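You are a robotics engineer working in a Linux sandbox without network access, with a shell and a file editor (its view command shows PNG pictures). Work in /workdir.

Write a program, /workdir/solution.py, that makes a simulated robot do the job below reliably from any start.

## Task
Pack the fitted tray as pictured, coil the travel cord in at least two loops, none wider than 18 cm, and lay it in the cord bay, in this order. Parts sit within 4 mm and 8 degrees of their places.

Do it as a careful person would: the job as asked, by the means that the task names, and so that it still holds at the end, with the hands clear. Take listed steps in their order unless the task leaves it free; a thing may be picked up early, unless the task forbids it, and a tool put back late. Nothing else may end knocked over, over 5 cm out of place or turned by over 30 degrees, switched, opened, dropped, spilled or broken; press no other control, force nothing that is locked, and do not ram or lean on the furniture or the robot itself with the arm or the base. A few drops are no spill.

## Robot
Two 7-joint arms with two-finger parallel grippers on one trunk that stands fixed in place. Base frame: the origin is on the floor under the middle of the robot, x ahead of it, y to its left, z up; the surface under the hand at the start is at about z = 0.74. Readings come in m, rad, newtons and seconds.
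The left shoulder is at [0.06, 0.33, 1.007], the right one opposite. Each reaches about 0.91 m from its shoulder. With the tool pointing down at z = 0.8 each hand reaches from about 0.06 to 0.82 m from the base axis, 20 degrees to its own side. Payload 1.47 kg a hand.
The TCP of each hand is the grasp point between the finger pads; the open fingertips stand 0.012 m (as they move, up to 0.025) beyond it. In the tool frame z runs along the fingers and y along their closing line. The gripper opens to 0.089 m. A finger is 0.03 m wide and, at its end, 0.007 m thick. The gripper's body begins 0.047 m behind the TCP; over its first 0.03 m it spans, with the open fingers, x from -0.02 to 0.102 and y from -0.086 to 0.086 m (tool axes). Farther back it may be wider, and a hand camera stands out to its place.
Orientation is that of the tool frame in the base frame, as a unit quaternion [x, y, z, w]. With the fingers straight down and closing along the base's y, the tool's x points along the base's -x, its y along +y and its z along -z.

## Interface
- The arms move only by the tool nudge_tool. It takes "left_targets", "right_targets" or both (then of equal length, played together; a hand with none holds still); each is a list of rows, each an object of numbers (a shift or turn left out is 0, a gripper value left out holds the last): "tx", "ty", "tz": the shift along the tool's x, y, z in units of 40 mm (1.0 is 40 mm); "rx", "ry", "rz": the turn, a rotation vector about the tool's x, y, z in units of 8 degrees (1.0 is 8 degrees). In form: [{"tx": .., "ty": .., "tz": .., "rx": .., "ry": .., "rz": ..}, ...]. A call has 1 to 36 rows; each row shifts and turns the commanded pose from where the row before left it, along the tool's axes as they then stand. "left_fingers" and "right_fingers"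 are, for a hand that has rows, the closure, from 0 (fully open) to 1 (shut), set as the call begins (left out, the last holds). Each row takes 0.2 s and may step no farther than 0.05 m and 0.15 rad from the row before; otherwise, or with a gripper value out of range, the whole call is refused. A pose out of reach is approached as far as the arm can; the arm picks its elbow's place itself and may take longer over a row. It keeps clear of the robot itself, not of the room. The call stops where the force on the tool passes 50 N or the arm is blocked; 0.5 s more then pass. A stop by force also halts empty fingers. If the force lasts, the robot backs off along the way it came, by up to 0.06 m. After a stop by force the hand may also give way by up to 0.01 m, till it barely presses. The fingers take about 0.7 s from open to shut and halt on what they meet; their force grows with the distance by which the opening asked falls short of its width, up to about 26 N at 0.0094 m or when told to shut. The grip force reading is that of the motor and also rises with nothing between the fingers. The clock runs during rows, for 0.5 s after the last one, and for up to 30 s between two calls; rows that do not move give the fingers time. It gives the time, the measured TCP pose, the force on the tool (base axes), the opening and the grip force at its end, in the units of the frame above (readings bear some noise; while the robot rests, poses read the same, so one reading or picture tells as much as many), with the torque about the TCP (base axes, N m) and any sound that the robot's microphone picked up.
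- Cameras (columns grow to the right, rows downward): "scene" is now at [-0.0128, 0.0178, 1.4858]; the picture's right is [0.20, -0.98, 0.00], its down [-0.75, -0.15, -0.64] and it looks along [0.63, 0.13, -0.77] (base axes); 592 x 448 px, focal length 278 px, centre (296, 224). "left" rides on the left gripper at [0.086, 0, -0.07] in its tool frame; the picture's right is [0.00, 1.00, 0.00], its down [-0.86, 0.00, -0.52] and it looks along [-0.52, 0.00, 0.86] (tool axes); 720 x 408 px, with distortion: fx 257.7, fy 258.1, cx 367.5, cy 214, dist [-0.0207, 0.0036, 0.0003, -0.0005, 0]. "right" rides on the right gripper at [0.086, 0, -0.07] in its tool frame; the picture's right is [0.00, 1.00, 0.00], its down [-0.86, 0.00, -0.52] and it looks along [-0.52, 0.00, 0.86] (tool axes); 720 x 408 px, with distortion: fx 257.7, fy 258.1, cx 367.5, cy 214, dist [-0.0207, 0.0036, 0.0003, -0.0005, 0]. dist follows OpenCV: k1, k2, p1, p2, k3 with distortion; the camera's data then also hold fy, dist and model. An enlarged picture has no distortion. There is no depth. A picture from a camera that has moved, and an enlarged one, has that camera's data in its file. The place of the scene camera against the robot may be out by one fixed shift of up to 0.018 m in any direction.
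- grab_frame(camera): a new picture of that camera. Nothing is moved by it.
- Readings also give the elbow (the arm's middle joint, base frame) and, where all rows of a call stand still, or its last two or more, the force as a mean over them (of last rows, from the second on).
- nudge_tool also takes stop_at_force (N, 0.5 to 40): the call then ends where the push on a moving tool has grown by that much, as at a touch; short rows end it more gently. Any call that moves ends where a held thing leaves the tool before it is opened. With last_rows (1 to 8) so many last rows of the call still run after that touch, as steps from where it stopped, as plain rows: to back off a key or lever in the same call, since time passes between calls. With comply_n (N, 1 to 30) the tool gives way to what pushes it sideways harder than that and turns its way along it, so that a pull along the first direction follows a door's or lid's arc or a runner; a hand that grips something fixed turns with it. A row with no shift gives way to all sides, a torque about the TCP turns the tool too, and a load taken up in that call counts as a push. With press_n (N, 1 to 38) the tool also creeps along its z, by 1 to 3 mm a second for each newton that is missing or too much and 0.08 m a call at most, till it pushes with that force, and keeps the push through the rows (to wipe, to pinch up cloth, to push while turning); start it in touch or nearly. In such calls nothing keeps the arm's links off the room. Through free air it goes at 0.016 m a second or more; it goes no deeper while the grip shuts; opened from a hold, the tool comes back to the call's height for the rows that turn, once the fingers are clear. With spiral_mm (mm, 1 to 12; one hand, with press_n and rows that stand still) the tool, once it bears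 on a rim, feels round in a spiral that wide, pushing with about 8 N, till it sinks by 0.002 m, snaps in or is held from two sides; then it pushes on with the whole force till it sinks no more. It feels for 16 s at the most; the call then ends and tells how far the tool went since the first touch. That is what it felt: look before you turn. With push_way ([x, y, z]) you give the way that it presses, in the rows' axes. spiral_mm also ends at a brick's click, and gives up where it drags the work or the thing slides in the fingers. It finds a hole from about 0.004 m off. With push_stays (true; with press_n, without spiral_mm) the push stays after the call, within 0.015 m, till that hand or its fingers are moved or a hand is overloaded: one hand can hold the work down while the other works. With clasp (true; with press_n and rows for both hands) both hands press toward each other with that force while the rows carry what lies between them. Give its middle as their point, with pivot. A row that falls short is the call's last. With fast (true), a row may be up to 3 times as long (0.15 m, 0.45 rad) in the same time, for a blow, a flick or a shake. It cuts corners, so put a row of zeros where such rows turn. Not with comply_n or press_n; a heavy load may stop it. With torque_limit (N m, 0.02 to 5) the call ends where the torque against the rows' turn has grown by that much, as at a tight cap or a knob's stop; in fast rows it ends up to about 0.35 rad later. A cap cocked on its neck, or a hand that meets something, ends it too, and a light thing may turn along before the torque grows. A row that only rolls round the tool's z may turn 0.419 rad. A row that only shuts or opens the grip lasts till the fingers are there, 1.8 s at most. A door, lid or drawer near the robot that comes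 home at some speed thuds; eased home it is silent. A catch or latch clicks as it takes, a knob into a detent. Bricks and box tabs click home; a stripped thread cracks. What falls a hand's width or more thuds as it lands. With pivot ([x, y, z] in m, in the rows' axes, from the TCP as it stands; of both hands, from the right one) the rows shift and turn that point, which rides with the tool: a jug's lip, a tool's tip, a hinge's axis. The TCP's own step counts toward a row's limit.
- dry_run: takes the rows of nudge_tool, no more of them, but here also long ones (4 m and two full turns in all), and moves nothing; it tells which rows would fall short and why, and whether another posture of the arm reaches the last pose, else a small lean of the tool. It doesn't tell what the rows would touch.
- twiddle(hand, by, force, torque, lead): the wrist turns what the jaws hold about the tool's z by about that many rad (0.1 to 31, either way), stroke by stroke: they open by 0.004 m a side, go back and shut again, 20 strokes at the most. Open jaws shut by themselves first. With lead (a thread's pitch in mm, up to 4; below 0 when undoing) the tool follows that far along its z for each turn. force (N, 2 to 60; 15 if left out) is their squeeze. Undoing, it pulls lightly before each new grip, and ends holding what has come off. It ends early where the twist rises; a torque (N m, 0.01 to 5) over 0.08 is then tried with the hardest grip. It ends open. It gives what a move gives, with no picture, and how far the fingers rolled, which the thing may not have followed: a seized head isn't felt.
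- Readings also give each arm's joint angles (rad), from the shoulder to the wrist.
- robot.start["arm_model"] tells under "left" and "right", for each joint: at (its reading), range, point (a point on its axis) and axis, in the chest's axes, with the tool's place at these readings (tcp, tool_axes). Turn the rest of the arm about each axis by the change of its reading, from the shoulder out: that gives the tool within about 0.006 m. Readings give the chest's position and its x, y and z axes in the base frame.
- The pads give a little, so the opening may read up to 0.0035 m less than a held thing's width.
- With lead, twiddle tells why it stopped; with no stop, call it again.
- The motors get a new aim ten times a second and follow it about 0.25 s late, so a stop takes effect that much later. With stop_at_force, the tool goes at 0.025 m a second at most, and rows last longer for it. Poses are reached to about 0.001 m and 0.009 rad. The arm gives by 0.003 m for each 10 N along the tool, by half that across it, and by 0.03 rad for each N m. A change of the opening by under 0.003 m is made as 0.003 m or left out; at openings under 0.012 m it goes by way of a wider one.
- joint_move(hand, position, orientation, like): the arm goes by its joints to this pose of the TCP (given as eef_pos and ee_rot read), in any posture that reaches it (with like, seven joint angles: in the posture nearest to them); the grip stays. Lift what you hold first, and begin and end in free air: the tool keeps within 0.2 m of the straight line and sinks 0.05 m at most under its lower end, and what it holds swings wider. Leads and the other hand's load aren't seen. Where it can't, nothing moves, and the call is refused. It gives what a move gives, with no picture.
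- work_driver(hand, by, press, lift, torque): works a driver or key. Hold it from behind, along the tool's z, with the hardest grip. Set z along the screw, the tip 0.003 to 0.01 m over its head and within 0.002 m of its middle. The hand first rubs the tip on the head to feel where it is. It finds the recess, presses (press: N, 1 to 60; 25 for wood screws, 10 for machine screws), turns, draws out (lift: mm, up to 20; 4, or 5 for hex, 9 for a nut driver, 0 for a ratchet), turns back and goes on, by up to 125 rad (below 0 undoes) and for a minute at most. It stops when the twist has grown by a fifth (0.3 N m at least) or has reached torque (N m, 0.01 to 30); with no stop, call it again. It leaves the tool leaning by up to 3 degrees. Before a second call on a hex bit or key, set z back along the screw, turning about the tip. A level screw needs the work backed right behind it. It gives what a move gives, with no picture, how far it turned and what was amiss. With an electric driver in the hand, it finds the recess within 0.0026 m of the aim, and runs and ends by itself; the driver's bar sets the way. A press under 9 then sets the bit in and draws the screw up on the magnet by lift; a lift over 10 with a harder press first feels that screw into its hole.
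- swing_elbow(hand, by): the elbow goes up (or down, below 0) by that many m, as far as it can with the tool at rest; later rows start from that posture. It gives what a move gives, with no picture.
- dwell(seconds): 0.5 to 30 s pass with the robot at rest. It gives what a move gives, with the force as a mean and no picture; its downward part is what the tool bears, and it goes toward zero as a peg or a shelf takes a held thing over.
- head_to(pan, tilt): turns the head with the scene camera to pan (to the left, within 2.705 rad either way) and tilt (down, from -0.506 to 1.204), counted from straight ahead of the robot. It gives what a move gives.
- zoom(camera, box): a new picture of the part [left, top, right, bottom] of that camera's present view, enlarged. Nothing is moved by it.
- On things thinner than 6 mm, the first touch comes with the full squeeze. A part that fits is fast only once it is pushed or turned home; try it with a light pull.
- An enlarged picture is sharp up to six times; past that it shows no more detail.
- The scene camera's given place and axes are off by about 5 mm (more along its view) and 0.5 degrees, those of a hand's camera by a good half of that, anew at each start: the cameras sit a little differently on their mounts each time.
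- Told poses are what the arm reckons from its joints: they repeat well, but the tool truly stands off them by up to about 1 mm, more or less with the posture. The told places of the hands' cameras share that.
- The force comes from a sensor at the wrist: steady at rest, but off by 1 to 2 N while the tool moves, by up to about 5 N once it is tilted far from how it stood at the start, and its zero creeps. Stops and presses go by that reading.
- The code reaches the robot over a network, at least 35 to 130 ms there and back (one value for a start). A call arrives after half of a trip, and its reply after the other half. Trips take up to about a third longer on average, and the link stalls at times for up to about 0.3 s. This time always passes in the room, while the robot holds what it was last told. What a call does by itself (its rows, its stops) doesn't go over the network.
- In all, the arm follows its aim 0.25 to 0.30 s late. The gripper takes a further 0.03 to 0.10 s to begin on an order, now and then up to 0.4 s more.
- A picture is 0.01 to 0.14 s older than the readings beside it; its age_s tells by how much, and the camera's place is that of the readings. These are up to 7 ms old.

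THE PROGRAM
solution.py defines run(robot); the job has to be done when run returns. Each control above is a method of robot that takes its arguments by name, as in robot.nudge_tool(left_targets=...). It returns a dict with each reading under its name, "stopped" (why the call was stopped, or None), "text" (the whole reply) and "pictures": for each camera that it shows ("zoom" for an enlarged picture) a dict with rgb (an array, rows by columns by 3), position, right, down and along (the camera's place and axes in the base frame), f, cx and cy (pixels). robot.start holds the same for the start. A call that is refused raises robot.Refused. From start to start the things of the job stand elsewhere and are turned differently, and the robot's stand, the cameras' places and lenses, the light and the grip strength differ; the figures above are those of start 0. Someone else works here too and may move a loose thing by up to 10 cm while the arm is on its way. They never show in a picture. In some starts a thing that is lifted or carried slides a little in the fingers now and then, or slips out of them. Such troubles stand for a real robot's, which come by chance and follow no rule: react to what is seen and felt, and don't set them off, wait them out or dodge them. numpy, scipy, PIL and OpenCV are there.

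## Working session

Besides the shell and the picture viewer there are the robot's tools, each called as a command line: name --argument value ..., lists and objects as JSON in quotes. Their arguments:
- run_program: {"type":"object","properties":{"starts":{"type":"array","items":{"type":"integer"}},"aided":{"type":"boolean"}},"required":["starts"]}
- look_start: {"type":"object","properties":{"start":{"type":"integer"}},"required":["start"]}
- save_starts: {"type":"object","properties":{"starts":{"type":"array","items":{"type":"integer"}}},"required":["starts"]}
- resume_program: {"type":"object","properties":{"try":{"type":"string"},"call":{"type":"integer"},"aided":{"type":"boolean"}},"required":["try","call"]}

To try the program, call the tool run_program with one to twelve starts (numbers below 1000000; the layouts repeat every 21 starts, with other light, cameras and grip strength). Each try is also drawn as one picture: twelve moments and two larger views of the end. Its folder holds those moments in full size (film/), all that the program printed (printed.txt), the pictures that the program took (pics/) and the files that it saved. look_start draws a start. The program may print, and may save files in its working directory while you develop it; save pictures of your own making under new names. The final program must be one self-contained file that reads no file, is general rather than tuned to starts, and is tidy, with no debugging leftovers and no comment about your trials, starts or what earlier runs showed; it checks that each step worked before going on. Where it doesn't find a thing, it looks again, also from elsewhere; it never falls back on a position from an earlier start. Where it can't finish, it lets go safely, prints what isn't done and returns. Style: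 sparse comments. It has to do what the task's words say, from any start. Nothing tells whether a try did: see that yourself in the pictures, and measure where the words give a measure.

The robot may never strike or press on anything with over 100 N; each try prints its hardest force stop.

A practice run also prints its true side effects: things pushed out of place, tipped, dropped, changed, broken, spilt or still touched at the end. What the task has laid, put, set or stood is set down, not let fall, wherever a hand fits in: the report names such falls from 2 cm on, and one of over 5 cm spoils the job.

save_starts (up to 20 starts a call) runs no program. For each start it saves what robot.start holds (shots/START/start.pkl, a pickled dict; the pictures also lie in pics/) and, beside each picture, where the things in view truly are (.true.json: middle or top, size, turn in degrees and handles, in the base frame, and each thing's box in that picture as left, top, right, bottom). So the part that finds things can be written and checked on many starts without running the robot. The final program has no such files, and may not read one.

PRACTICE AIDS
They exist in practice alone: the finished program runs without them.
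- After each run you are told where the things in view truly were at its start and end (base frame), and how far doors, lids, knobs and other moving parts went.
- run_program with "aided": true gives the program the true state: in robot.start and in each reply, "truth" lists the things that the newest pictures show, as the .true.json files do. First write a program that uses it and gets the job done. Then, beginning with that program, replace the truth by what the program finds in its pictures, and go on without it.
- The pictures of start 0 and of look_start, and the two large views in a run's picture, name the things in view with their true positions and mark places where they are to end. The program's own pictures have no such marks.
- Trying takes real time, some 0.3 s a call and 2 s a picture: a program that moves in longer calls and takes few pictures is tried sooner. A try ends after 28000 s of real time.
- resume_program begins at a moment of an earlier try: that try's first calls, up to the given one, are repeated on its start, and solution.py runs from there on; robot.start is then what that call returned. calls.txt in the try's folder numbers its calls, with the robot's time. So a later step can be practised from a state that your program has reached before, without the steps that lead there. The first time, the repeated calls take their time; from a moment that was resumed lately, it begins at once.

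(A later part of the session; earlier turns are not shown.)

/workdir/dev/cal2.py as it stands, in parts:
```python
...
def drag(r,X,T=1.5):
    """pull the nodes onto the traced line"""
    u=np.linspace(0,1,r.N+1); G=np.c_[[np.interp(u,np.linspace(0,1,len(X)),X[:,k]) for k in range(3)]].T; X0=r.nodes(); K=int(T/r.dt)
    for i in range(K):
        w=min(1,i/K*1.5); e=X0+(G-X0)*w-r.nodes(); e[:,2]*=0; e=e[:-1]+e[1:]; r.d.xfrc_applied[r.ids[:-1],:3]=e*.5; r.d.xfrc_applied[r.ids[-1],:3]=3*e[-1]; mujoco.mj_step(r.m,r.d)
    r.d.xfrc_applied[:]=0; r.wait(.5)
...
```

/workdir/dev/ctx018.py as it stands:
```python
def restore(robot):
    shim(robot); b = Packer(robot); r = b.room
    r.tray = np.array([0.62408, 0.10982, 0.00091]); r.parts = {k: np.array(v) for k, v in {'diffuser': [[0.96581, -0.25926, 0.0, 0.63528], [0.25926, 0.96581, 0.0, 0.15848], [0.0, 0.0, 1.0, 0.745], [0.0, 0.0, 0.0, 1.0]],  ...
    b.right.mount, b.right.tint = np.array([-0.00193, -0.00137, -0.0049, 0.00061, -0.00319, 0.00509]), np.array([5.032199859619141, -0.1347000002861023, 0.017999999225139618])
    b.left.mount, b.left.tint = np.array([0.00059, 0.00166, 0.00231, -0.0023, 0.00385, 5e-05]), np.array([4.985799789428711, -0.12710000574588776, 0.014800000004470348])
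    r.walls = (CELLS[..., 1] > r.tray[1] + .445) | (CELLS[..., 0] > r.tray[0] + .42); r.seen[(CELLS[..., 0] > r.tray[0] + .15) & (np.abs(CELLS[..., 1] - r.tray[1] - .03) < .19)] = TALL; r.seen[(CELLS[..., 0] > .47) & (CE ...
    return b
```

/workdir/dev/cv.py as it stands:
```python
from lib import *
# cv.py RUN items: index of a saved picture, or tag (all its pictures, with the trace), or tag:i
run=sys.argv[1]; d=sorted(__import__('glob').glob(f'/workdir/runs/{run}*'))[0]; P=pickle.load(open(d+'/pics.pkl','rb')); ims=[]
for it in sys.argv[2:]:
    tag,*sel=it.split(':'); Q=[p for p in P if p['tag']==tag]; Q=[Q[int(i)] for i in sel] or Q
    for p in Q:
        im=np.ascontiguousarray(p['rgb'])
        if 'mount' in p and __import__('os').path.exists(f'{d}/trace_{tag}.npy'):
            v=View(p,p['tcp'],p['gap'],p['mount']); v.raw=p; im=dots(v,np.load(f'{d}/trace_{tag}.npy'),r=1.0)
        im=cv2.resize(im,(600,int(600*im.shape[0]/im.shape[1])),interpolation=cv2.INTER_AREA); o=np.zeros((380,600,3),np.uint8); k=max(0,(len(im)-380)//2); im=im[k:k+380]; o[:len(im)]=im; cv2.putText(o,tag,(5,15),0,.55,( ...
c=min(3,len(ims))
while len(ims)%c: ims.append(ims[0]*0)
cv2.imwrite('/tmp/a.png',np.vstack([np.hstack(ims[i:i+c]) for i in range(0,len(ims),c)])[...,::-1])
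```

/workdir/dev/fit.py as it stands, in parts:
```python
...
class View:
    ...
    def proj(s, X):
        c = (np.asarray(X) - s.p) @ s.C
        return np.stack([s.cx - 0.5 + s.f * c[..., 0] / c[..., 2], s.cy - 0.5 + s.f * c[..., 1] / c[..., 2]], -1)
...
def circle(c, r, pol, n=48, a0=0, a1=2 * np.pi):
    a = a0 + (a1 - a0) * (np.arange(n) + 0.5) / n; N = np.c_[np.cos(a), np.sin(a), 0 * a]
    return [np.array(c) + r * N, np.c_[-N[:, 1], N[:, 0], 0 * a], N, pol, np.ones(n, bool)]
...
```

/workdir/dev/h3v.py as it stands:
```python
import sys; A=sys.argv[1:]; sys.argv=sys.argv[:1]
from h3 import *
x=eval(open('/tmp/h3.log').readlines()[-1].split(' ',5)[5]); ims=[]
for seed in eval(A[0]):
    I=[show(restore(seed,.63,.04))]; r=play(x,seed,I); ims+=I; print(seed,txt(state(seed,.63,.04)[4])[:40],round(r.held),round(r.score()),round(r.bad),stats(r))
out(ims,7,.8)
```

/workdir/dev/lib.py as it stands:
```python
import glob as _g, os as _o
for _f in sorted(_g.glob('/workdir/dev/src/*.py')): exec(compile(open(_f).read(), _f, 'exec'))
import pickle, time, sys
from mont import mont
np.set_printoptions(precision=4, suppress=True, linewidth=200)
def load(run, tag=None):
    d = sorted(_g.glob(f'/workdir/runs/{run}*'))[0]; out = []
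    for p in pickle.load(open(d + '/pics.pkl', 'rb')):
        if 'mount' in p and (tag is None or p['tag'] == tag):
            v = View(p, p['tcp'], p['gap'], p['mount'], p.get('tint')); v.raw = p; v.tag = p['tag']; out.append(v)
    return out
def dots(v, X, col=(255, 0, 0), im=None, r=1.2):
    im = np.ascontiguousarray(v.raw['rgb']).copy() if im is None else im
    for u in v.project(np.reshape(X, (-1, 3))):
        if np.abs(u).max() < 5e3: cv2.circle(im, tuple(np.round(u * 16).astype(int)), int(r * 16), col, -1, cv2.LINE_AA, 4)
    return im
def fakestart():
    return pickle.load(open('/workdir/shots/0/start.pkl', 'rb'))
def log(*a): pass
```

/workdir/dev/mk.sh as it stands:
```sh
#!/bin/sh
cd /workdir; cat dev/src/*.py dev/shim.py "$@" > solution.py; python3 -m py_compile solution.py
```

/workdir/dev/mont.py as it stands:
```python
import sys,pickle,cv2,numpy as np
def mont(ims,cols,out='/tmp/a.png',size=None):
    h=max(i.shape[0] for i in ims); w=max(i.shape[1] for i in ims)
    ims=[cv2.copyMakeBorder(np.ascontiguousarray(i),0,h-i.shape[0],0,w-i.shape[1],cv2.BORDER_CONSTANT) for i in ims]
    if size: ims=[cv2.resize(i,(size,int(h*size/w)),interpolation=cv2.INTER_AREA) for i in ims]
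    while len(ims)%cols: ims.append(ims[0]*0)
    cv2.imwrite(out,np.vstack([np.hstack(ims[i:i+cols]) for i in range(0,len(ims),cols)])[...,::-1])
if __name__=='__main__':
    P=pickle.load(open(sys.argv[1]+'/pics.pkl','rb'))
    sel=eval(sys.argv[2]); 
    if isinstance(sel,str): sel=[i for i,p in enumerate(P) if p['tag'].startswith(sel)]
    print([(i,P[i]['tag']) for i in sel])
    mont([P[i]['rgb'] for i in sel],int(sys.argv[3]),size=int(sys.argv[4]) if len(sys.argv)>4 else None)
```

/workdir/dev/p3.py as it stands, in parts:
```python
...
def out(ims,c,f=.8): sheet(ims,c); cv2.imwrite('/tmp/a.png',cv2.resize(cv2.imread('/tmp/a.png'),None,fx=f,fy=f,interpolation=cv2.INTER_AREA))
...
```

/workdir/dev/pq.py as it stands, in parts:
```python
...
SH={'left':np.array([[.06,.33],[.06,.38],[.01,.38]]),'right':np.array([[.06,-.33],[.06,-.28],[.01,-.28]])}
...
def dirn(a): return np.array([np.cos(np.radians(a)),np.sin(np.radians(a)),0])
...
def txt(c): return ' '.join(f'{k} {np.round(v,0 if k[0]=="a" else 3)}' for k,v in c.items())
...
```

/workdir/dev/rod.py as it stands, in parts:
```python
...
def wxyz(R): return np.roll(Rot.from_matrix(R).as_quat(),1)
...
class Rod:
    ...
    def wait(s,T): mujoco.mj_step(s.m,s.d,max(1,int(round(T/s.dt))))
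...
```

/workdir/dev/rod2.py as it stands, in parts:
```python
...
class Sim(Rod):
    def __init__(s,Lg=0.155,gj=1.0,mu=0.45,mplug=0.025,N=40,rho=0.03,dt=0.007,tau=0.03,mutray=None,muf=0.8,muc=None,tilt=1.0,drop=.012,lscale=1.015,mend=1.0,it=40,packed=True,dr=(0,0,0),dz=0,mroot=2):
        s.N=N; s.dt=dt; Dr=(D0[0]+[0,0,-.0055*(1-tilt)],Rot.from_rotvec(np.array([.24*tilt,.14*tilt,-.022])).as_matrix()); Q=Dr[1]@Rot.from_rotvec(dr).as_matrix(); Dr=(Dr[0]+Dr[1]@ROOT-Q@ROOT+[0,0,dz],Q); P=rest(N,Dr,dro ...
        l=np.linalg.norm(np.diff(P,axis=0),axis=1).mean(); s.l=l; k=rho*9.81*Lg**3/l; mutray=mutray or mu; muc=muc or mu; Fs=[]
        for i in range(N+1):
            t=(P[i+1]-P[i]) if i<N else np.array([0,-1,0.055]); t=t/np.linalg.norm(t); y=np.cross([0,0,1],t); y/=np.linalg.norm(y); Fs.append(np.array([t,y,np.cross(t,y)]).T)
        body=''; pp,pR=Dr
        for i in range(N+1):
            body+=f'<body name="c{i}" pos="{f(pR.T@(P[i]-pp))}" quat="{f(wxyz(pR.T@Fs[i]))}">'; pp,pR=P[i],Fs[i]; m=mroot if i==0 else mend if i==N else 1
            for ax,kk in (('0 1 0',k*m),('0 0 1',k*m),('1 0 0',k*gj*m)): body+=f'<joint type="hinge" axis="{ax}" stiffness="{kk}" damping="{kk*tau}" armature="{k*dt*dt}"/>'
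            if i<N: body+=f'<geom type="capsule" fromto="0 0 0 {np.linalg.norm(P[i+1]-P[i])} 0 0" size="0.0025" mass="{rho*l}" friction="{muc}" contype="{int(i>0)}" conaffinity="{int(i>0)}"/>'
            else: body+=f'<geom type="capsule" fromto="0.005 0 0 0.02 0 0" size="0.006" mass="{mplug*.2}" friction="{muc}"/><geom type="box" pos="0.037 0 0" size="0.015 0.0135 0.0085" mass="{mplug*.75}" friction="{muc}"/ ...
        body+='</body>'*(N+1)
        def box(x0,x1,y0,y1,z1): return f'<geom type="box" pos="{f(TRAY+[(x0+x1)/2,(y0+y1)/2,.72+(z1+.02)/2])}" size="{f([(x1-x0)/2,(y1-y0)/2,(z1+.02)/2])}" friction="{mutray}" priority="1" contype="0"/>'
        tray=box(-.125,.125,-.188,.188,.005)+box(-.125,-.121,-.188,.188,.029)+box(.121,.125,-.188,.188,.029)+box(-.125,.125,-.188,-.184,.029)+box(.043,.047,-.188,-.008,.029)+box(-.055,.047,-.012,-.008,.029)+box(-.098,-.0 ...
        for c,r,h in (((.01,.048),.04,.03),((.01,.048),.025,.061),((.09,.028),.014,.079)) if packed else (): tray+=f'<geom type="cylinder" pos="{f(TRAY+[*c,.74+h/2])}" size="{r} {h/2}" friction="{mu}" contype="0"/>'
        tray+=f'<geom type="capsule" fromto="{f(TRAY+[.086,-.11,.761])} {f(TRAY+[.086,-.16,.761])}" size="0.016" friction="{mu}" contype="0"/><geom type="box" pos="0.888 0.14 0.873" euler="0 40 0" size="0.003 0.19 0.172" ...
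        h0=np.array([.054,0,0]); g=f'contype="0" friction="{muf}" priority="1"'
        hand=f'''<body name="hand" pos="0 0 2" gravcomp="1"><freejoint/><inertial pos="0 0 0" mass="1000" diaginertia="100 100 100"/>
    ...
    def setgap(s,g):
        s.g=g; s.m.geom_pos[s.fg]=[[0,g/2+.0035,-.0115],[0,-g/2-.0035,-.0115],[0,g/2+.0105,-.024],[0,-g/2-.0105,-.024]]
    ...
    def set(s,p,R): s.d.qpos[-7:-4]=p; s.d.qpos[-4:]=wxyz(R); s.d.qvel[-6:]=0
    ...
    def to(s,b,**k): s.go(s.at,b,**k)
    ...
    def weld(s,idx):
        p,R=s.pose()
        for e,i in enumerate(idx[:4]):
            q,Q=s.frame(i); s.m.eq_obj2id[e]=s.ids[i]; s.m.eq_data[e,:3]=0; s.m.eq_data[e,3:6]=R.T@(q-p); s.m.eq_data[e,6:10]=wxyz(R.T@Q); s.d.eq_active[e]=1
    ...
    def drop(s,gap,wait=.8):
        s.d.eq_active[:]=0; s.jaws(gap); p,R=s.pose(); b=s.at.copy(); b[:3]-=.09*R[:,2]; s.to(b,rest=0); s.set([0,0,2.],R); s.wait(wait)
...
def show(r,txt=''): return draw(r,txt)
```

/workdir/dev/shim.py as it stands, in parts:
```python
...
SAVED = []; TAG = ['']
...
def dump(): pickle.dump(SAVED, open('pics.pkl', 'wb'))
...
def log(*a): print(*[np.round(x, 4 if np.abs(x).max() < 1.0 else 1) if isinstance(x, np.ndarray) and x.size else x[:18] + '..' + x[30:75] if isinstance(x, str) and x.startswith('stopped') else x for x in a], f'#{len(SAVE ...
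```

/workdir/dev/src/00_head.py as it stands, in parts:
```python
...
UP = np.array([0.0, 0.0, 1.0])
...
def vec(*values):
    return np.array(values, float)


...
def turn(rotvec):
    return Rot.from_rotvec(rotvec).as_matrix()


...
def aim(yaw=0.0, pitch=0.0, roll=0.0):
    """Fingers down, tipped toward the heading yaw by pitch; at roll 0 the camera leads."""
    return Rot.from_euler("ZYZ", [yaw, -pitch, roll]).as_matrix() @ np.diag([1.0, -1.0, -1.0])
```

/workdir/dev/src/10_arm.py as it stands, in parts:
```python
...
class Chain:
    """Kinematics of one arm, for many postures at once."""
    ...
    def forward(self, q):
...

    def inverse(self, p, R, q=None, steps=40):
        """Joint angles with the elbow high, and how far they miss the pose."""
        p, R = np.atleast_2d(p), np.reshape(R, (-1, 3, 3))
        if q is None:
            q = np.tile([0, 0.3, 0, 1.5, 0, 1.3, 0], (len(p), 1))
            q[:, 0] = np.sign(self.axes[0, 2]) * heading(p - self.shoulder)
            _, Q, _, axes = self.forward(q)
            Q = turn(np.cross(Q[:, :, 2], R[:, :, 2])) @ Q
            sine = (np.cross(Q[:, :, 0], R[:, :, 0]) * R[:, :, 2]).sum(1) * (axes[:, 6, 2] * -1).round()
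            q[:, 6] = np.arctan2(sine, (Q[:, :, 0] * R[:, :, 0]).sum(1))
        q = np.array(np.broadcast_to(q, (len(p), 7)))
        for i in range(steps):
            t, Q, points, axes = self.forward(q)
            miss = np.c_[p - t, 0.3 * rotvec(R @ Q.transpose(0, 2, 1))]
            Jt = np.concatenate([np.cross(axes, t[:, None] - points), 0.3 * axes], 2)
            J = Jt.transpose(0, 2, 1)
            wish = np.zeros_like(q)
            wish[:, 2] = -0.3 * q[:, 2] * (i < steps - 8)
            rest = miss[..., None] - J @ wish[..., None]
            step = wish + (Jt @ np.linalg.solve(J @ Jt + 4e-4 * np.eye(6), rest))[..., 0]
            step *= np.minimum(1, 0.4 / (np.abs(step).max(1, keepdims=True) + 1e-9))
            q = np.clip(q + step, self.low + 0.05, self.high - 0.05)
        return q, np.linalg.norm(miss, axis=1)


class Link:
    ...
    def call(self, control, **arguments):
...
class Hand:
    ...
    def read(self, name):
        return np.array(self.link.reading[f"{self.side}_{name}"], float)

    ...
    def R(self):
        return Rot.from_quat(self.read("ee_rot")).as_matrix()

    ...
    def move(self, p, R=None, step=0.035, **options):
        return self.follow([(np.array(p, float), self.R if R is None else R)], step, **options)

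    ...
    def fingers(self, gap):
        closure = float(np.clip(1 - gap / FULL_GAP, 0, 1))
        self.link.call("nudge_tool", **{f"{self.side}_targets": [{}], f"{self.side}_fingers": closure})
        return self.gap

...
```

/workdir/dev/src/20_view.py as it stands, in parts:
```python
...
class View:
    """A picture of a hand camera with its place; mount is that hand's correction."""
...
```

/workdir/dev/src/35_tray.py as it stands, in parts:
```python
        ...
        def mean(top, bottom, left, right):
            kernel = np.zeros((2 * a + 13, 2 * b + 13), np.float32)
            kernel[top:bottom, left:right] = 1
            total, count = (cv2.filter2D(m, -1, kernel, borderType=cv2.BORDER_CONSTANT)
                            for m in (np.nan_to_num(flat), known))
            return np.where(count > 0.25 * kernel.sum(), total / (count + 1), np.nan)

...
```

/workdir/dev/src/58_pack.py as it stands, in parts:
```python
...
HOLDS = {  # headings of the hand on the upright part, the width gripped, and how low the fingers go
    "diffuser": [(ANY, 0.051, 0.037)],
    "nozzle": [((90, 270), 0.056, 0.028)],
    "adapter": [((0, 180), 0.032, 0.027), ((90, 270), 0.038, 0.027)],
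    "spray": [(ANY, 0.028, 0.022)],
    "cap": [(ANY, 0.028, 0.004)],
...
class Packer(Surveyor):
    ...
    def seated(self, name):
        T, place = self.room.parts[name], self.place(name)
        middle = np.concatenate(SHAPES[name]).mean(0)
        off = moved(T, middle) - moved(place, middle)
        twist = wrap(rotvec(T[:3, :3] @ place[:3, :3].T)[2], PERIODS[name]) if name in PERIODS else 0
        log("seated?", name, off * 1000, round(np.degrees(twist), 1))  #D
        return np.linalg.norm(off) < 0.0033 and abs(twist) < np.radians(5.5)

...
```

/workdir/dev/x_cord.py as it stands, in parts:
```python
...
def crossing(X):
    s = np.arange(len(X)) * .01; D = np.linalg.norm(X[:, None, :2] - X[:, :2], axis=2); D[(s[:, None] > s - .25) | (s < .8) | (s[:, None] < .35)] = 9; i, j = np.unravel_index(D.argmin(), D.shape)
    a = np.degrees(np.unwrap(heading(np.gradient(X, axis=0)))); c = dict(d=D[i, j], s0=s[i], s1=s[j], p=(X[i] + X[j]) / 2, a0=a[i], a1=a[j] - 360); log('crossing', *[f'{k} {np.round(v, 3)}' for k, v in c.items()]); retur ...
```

View /tmp/a.png

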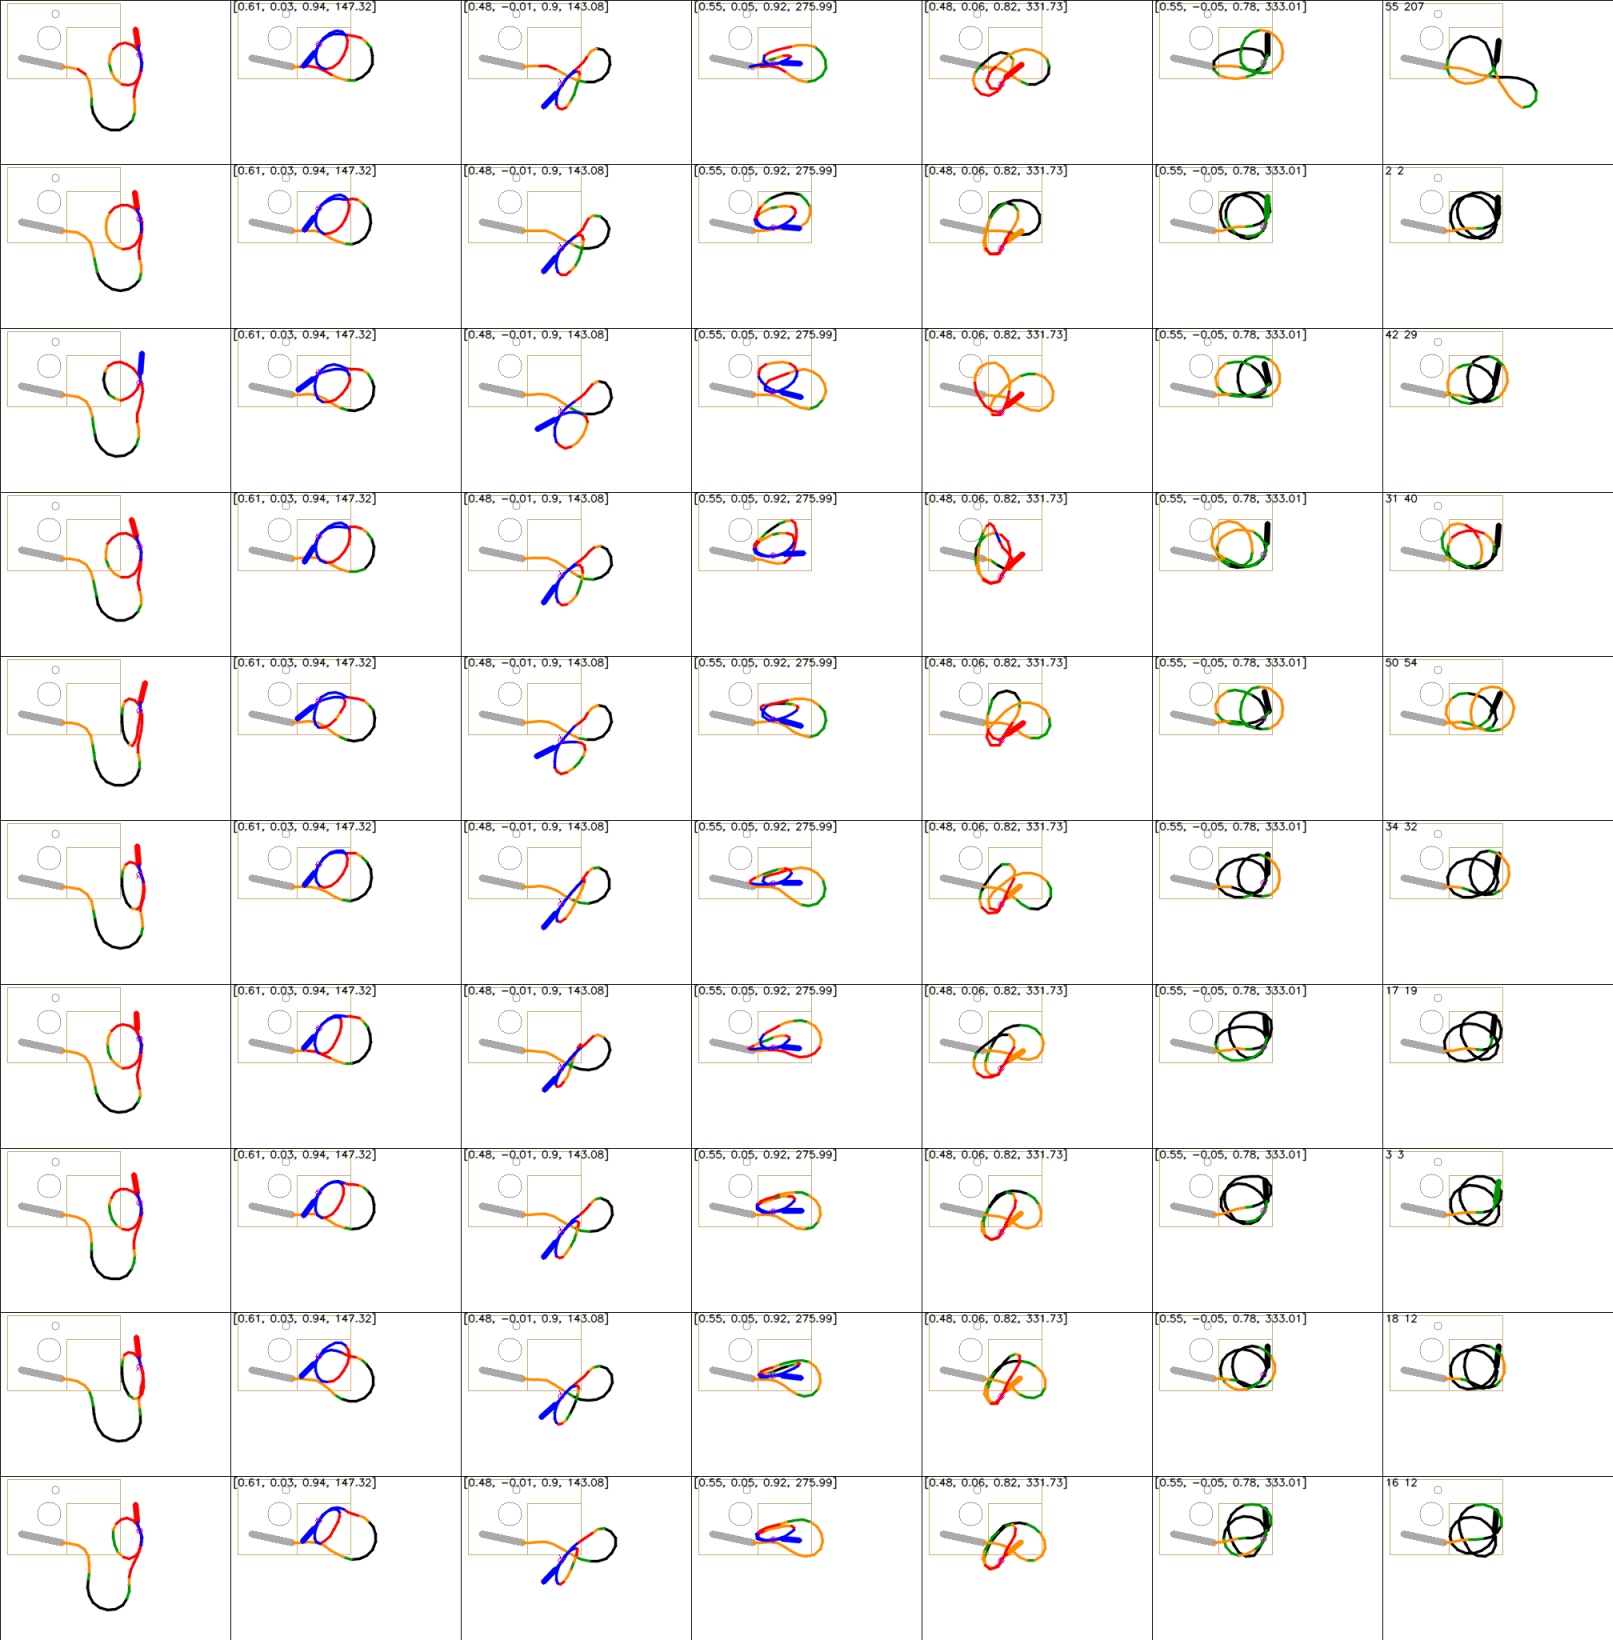

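```bash
cd /workdir && pkill -f h3.py; tail -1 /tmp/h3.log > dev/h3_best.txt; python3 - <<'E'
import re
s=open('dev/rod2.py').read()
s=s.replace("mroot=2):","mroot=2,muplug=None,cx=0.037):").replace('''<geom type="box" pos="0.037 0 0" size="0.015 0.0135 0.0085" mass="{mplug*.75}" friction="{muc}"/>''','''<geom type="box" pos="0.037 0 0" size="0.015 0.0135 0.0085" mass="{mplug*.75}" friction="{muplug or muc}" priority="{2 if muplug else 0}"/>''')
open('dev/rod2.py','w').write(s)
E
cat > dev/cal4.py <<'E'
from h1 import *; from cal2 import res
TR={t:np.load(f'runs/019_start1/trace_{t}.npy') for t in 'abc'}
def grab(r,c,h,z=.766):
    a=np.radians(h); d=dirn(h); c=np.array([*c,.748]); p=c-.006*d; p[2]=z; F=Rot.from_euler('ZY',[a,-.03]).as_matrix(); R=aim(a); r.setgap(.045); r.set(p,R); r.at=np.r_[p,h,0,0]; r.weld([r.N]); r.m.eq_data[0,3:6]=R.T@(c-.0345*F[:,0]-p); r.m.eq_data[0,6:10]=wxyz(R.T@F); r.wait(.2); r.setgap(.0275)
def mark(r,X):
    im=show(r)
    for p in X[::2]: cv2.circle(im,(int((.32-p[1])*380),int((.76-p[0])*380)),1,(200,0,200),-1)
    return im
def play(kw,ims=None):
    r=Sim(**kw); seated(r); drag(r,TR['a'],2.5); e=[]
    def cmp(t):
        e.append(np.linalg.norm(res(r)-TR[t],axis=1).mean()*1000)
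        if ims is not None: ims.append(mark(r,TR[t]))
    cmp('a'); grab(r,(.5048,-.2402),-29); r.sh=SH['right'][0]
    for k in (r.at+[0,0,.04,0,0,0],(.40,-.55,1.0,-80),(.45,-.50,.90,-60),(.62,-.34,.80,10),(.68,-.29,.79,40),(.68,-.29,.7665,40)): r.to(np.array(k,float),speed=.125,rest=0)
    r.wait(.5); r.drop(.045,1); cmp('b'); grab(r,(.692,-.2875),13)
    for k in (r.at+[0,0,.03,0,0,0],(.72,-.25,.80,60),(.68,-.12,.82,130),(.56,-.07,.83,200),(.48,-.11,.81,270),(.375,-.155,.785,266),(.37,-.16,.7665,266)): r.to(np.array(k,float),speed=.1,rest=0)
    r.wait(.5); r.held=res(r); r.c=crossing(r)
    if ims is not None: ims.append(show(r))
    r.drop(.045,2); cmp('c'); return r,e
BASE=dict(Lg=.137,gj=1.4,mu=.465,mutray=.45,muc=.7,mplug=.0257,dr=(-.03,-.24,-.115),dz=-.001,drop=.029,lscale=1.013,mroot=1.9,tau=.032)
if __name__=='__main__':
    ims=[]; H=[]
    for kw in ({},dict(muplug=.3),dict(mplug=.015),dict(Lg=.16),dict(mu=.3),dict(tau=.01)):
        r,e=play({**BASE,**kw},ims); print(kw,np.round(e,1),txt(r.c)); H.append(r.held)
    out(ims,8,.8)
    from shape import View
    p=[p for p in pickle.load(open('runs/019_start1/pics.pkl','rb')) if p['tag']=='held'][0]; v=View(p); im=np.ascontiguousarray(p['rgb'])
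    for u in v.proj(H[0]): cv2.circle(im,tuple(int(x) for x in u),1,(255,0,0),-1)
    a=cv2.imread('/tmp/a.png'); im=cv2.resize(im[...,::-1],None,fx=1.3,fy=1.3)[80:480]; cv2.imwrite('/tmp/a.png',np.vstack([a,np.pad(im,((0,0),(0,a.shape[1]-im.shape[1]),(0,0)))]))
E
python3 dev/cal4.py
```

```text
{} [ 4.6 17.1 29.6] d 0.001 s0 0.665 s1 1.065 tail 0.04 p [ 0.386 -0.095  0.746] a0 -51.0 a1 -125.0 dz 0.006 z 0.773
{'muplug': 0.3} [ 4.5 17.1 29.1] d 0.001 s0 0.665 s1 1.065 tail 0.04 p [ 0.386 -0.095  0.745] a0 -51.0 a1 -126.0 dz 0.007 z 0.773
{'mplug': 0.015} [ 4.3 16.8 28.7] d 0.001 s0 0.665 s1 1.065 tail 0.04 p [ 0.386 -0.095  0.746] a0 -51.0 a1 -126.0 dz 0.007 z 0.773
{'Lg': 0.16} [ 5.6  6.2 52. ] d 0.002 s0 0.64 s1 1.075 tail 0.03 p [ 0.379 -0.103  0.745] a0 -49.0 a1 -115.0 dz 0.005 z 0.774
{'mu': 0.3} [ 5.2  5.6 44.6] d 0.002 s0 0.65 s1 1.08 tail 0.025 p [ 0.378 -0.108  0.745] a0 -54.0 a1 -108.0 dz 0.005 z 0.773
{'tau': 0.01} [ 4.8 18.5 30.3] d 0.002 s0 0.665 s1 1.065 tail 0.04 p [ 0.386 -0.095  0.746] a0 -51.0 a1 -125.0 dz 0.006 z 0.773
```

View /tmp/a.png

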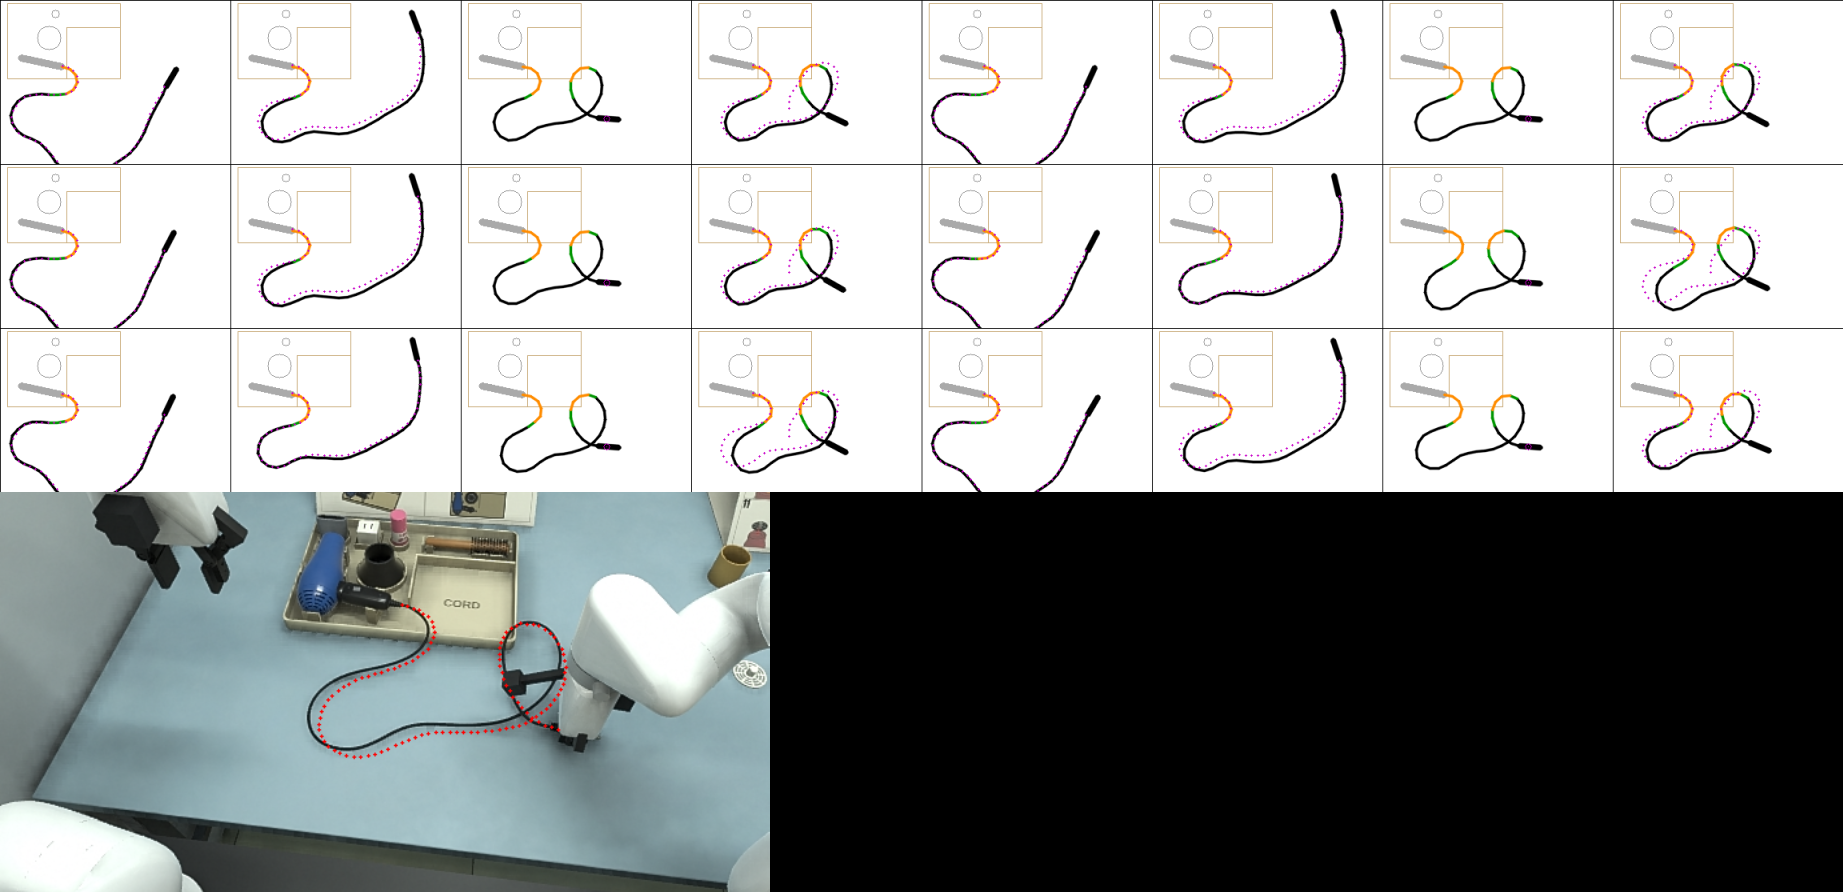

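```bash
cd /workdir && tail -22 runs/019_start1/calls.txt | paste - - - - ; cat > dev/e_rel.py <<'E'
def run(robot):
    b = restore(robot); R = b.right
    def s(t):
        r = robot.zoom(camera='scene', box=[260, 220, 400, 326]); SAVED.append(dict(r['pictures']['zoom'], tag='s')); log(t, R.gap, [(x.get('middle', x.get('centre')), x.get('turn')) for x in r.get('truth', []) if 'plug' in x['name'] and 'dryer' in x['name']])
    try:
        s('held'); R.fingers(.033); s('33'); R.fingers(.045); s('45'); b.link.call('dwell', seconds=3); s('wait'); R.move(R.p + .01 * UP); s('up10'); R.move(R.p + .015 * UP); s('up25'); R.move(R.p + .035 * UP); s('up60'); b.link.call('dwell', seconds=5); s('wait')
    except Trouble as t: print('gave up', t)
    finally: dump()
E
sh dev/mk.sh dev/ctx018.py dev/x_cord.py dev/e_rel.py
```

```text
335 577.8 s joint_move	336 579.0 s nudge_tool	337 579.1 s zoom	338 582.1 s nudge_tool
339 583.3 s nudge_tool	340 591.1 s nudge_tool	341 593.5 s nudge_tool	342 593.6 s zoom
343 594.5 s nudge_tool	344 595.8 s nudge_tool	345 597.0 s nudge_tool	346 598.3 s nudge_tool
347 601.8 s joint_move	348 602.0 s zoom	349 604.7 s joint_move	350 604.8 s zoom
351 607.9 s joint_move	352 607.9 s zoom	353 609.5 s joint_move	354 609.6 s zoom
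355 613.1 s joint_move	356 613.1 s zoom		
```

resume_program --try "runs/019_start1" --call 342 --aided true

```text
start 1: the program ran to its end; ended at 608 s after 15 calls; force stops 0; side effects: none; picture: runs/020_start1/film.png
truly, at the start (base frame, m): blue travel dryer middle [0.731, 0.453, 0.761], turned -92.0 degrees; diffuser bowl middle [0.622, -0.186, 0.768], turned -131.0 degrees; styling nozzle middle [0.857, -0.168, 0.767], turned 81.0 degrees; plug adapter middle [0.474, -0.304, 0.76], turned -165.0 degrees; heat spray middle [0.68, -0.355, 0.775], turned -170.0 degrees; round brush middle [0.755, -0.218, 0.755], turned -90.0 degrees; heat spray cap middle [0.633, -0.273, 0.752], turned 91.0 degrees; travel cord middle [0.511, 0.257, 0.743]; cord bay top [0.586, 0.012, 0.745], turned -90.0 degrees; motor carrier middle [0.6, -0.43, 0.752], turned -90.0 degrees; lint filter middle [0.5, -0.44, 0.749], turned -90.0 degrees; fitted tray middle [0.625, 0.11, 0.762], turned -90.0 degrees; mica sleeve middle [0.7, -0.44, 0.771], turned -90.0 degrees; travel dryer plug middle [0.464, -0.223, 0.748], turned -180.0 degrees; fan rotor middle [0.6, -0.53, 0.753], turned -90.0 degrees; filter cap middle [0.5, -0.53, 0.752], turned -90.0 degrees
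truly, at the end (base frame, m): blue travel dryer middle [0.595, 0.197, 0.781], turned -89.0 degrees; diffuser bowl middle [0.635, 0.159, 0.773], turned -116.0 degrees; styling nozzle middle [0.716, 0.26, 0.772], turned 90.0 degrees; plug adapter middle [0.715, 0.194, 0.765], turned -90.0 degrees; heat spray middle [0.715, 0.138, 0.78], turned -112.0 degrees; round brush middle [0.712, 0.013, 0.761], turned -90.0 degrees; heat spray cap middle [0.715, 0.138, 0.807], turned 120.0 degrees; travel cord middle [0.422, 0.019, 0.755]; cord bay top [0.586, 0.012, 0.745], turned -90.0 degrees; travel dryer plug middle [0.365, -0.158, 0.752], turned 159.0 degrees; lint filter middle [0.5, -0.44, 0.749], turned -90.0 degrees; motor carrier middle [0.6, -0.43, 0.752], turned -90.0 degrees; fitted tray middle [0.625, 0.11, 0.762], turned -90.0 degrees; filter cap middle [0.5, -0.53, 0.752], turned -90.0 degrees; mica sleeve middle [0.7, -0.44, 0.771], turned -90.0 degrees; fan rotor middle [0.6, -0.53, 0.753], turned -90.0 degrees
```

```bash
cd /workdir && cat runs/020_start1/log.txt; python3 dev/cv.py 020 s:0:1:2:3:5:6
```

```text
held 0.0252 [([0.369, -0.169, 0.749], None)] #1
33 0.0328 [([0.368, -0.167, 0.751], None)] #2
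45 0.0447 [([0.364, -0.168, 0.751], None)] #3
wait 0.0447 [([0.364, -0.168, 0.751], None)] #4
up10 0.0447 [([0.365, -0.158, 0.752], None)] #5
up25 0.0447 [([0.365, -0.158, 0.752], None)] #6
up60 0.0447 [([0.365, -0.158, 0.752], None)] #7
wait 0.0447 [([0.365, -0.158, 0.752], None)] #8
```

View /tmp/a.png

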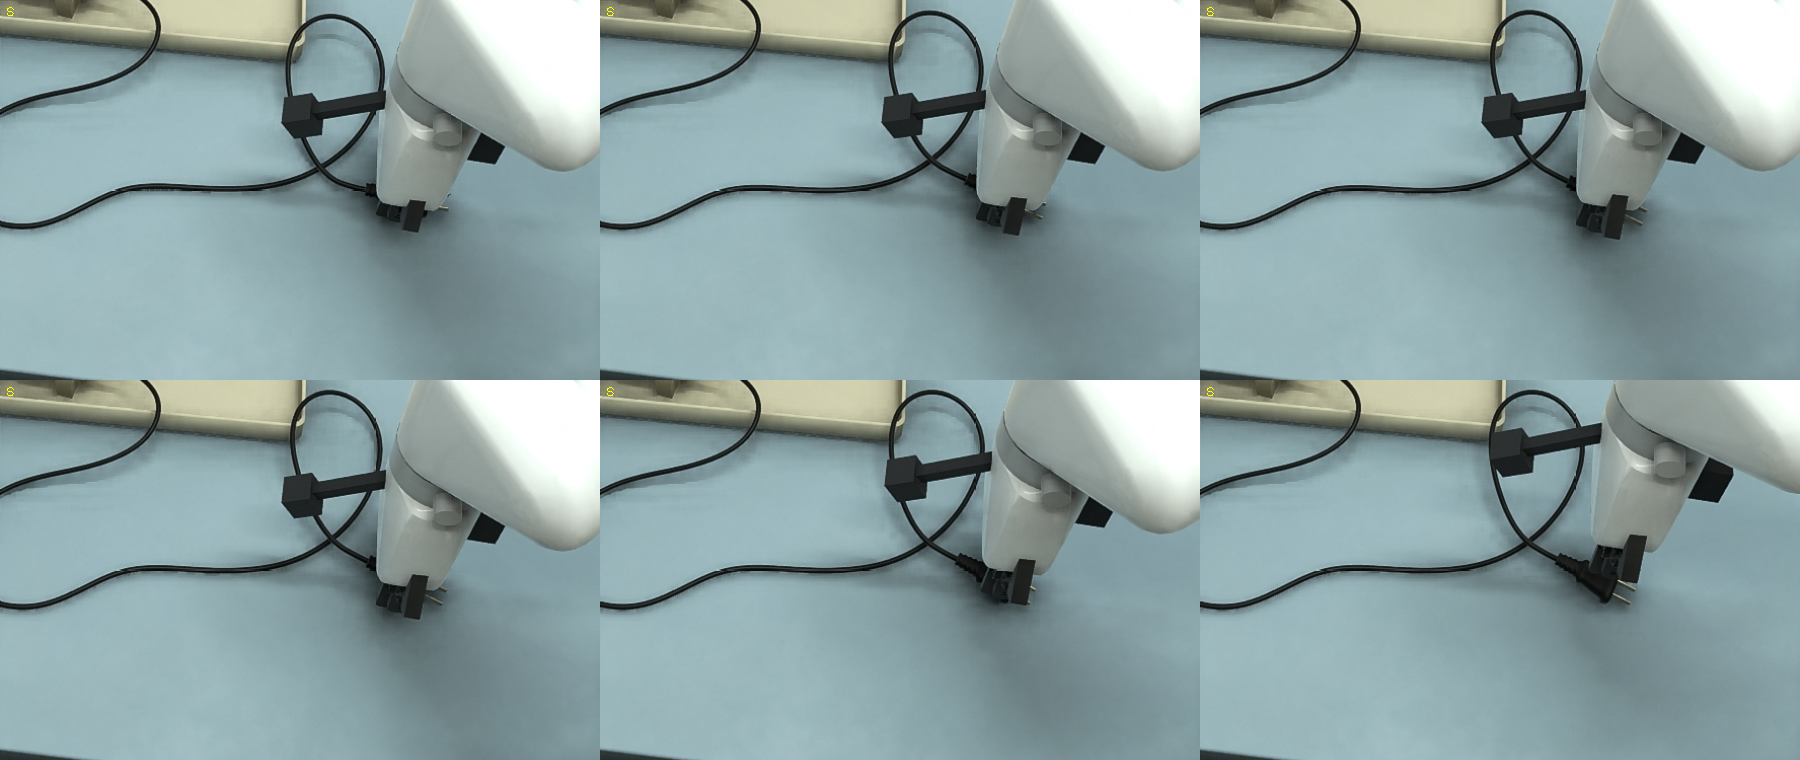

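```bash
cd /workdir
python3 - <<'E'
s=open('dev/src/10_arm.py').read()
s=s.replace("def inverse(self, p, R, q=None, steps=40):","def inverse(self, p, R, q=None, steps=40, swivel=0.0):").replace("wish[:, 2] = -0.3 * q[:, 2] * (i < steps - 8)","wish[:, 2] = 0.3 * (swivel - q[:, 2]) * (i < steps - 8)")
open('dev/src/10_arm.py','w').write(s)
E
cat > dev/t_sw.py <<'E'
from lib import *
st=fakestart(); L=Chain(st,'left')
def tool(h, lx=0, ly=0): return turn(np.radians([ly, -lx, 0])) @ aim(np.radians(h))
for p,h in (((.39,-.10,.765),-200),((.555,-.045,.776),120),((.605,-.095,.776),120),((.44,-.15,.765),-200)):
    for sw in (-1.5,-1,-.5,0,.5,1,1.5):
        q,m=L.inverse(vec(*p),tool(h),steps=120,swivel=sw); J=L.forward(q)[2][0]; s=np.sign(q[0,6]); lim=h-np.degrees(s*3.0-q[0,6])*(1 if h<0 and s>0 or h>0 and s<0 else -1)
        print(p,sw,q[0].round(2),m.round(4),'elbow',J[3].round(2),'theta limit',round(lim+180))
E
python3 dev/t_sw.py
```

```text
(0.39, -0.1, 0.765) -1.5 [ 1.78  0.86 -0.99  1.88  0.9   0.93 -3.  ] [0.0452] elbow [0.05 0.09 1.18] theta limit -20
(0.39, -0.1, 0.765) -1 [ 1.64  0.73 -0.8   1.9   0.71  0.82 -3.  ] [0.0105] elbow [0.08 0.11 1.2 ] theta limit -20
(0.39, -0.1, 0.765) -0.5 [ 1.38  0.6  -0.5   1.93  0.42  0.72 -2.86] [0.] elbow [0.12 0.14 1.22] theta limit -28
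(0.39, -0.1, 0.765) 0 [ 0.92  0.53  0.    1.94  0.    0.67 -2.57] [0.] elbow [0.18 0.18 1.23] theta limit -44
(0.39, -0.1, 0.765) 0.5 [ 0.45  0.6   0.5   1.93 -0.42  0.72 -2.29] [0.] elbow [0.23 0.22 1.22] theta limit -61
(0.39, -0.1, 0.765) 1 [ 0.05  0.86  1.    1.88 -0.91  0.94 -2.  ] [0.] elbow [0.3  0.27 1.18] theta limit -77
(0.39, -0.1, 0.765) 1.5 [-0.15  1.45  1.5   1.84 -1.47  1.47 -1.82] [0.] elbow [0.36 0.32 1.04] theta limit -88
(0.555, -0.045, 0.776) -1.5 [ 1.48  1.47 -1.5   1.46  1.46  1.51  2.12] [0.] elbow [0.14 0.04 1.03] theta limit 350
(0.555, -0.045, 0.776) -1 [ 1.34  1.05 -1.    1.49  0.94  1.13  2.25] [0.] elbow [0.16 0.08 1.13] theta limit 343
(0.555, -0.045, 0.776) -0.5 [ 1.03  0.81 -0.5   1.53  0.45  0.92  2.48] [0.] elbow [0.21 0.13 1.18] theta limit 330
(0.555, -0.045, 0.776) 0 [0.65 0.74 0.   1.55 0.   0.86 2.74] [0.] elbow [0.25 0.19 1.19] theta limit 315
(0.555, -0.045, 0.776) 0.5 [ 0.26  0.81  0.5   1.53 -0.45  0.92  3.  ] [0.] elbow [0.29 0.24 1.18] theta limit 300
(0.555, -0.045, 0.776) 1 [ 0.16  0.86  0.65  1.52 -0.59  0.96  3.  ] [0.0239] elbow [0.3  0.26 1.17] theta limit 300
(0.555, -0.045, 0.776) 1.5 [-0.05  1.06  1.02  1.48 -0.96  1.14  3.  ] [0.0746] elbow [0.33 0.3  1.13] theta limit 300
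(0.605, -0.095, 0.776) -1.5 [ 1.2   1.51 -1.5   0.97  1.48  1.55  2.33] [0.] elbow [0.22 0.08 1.02] theta limit 339
(0.605, -0.095, 0.776) -1 [ 1.12  1.26 -1.    0.99  0.98  1.31  2.4 ] [0.] elbow [0.23 0.09 1.07] theta limit 335
(0.605, -0.095, 0.776) -0.5 [ 0.93  1.08 -0.5   1.03  0.48  1.14  2.55] [0.] elbow [0.25 0.12 1.1 ] theta limit 326
(0.605, -0.095, 0.776) 0 [0.66 1.02 0.   1.05 0.   1.08 2.76] [0.] elbow [0.28 0.16 1.12] theta limit 314
(0.605, -0.095, 0.776) 0.5 [ 0.4   1.08  0.5   1.03 -0.48  1.14  2.96] [0.] elbow [0.31 0.2  1.1 ] theta limit 302
(0.605, -0.095, 0.776) 1 [ 0.25  1.19  0.85  1.   -0.83  1.25  3.  ] [0.0224] elbow [0.33 0.22 1.08] theta limit 300
(0.605, -0.095, 0.776) 1.5 [ 0.13  1.47  1.44  0.96 -1.42  1.52  3.  ] [0.0528] elbow [0.34 0.24 1.03] theta limit 300
(0.44, -0.15, 0.765) -1.5 [ 1.73  1.32 -1.32  1.51  1.3   1.35 -3.  ] [0.0603] elbow [0.06 0.04 1.07] theta limit -20
(0.44, -0.15, 0.765) -1 [ 1.54  0.96 -0.85  1.55  0.81  1.02 -3.  ] [0.0121] elbow [0.11 0.07 1.15] theta limit -20
(0.44, -0.15, 0.765) -0.5 [ 1.3   0.8  -0.5   1.58  0.47  0.88 -2.86] [0.] elbow [0.15 0.1  1.18] theta limit -28
(0.44, -0.15, 0.765) 0 [ 0.9   0.73  0.    1.6   0.    0.81 -2.59] [0.] elbow [0.21 0.15 1.19] theta limit -44
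(0.44, -0.15, 0.765) 0.5 [ 0.5   0.8   0.5   1.58 -0.46  0.88 -2.31] [0.] elbow [0.26 0.19 1.18] theta limit -59
(0.44, -0.15, 0.765) 1 [ 0.19  1.05  1.    1.54 -0.96  1.1  -2.07] [0.] elbow [0.32 0.24 1.13] theta limit -73
(0.44, -0.15, 0.765) 1.5 [ 0.04  1.49  1.5   1.5  -1.48  1.51 -1.95] [0.] elbow [0.35 0.27 1.03] theta limit -80
```

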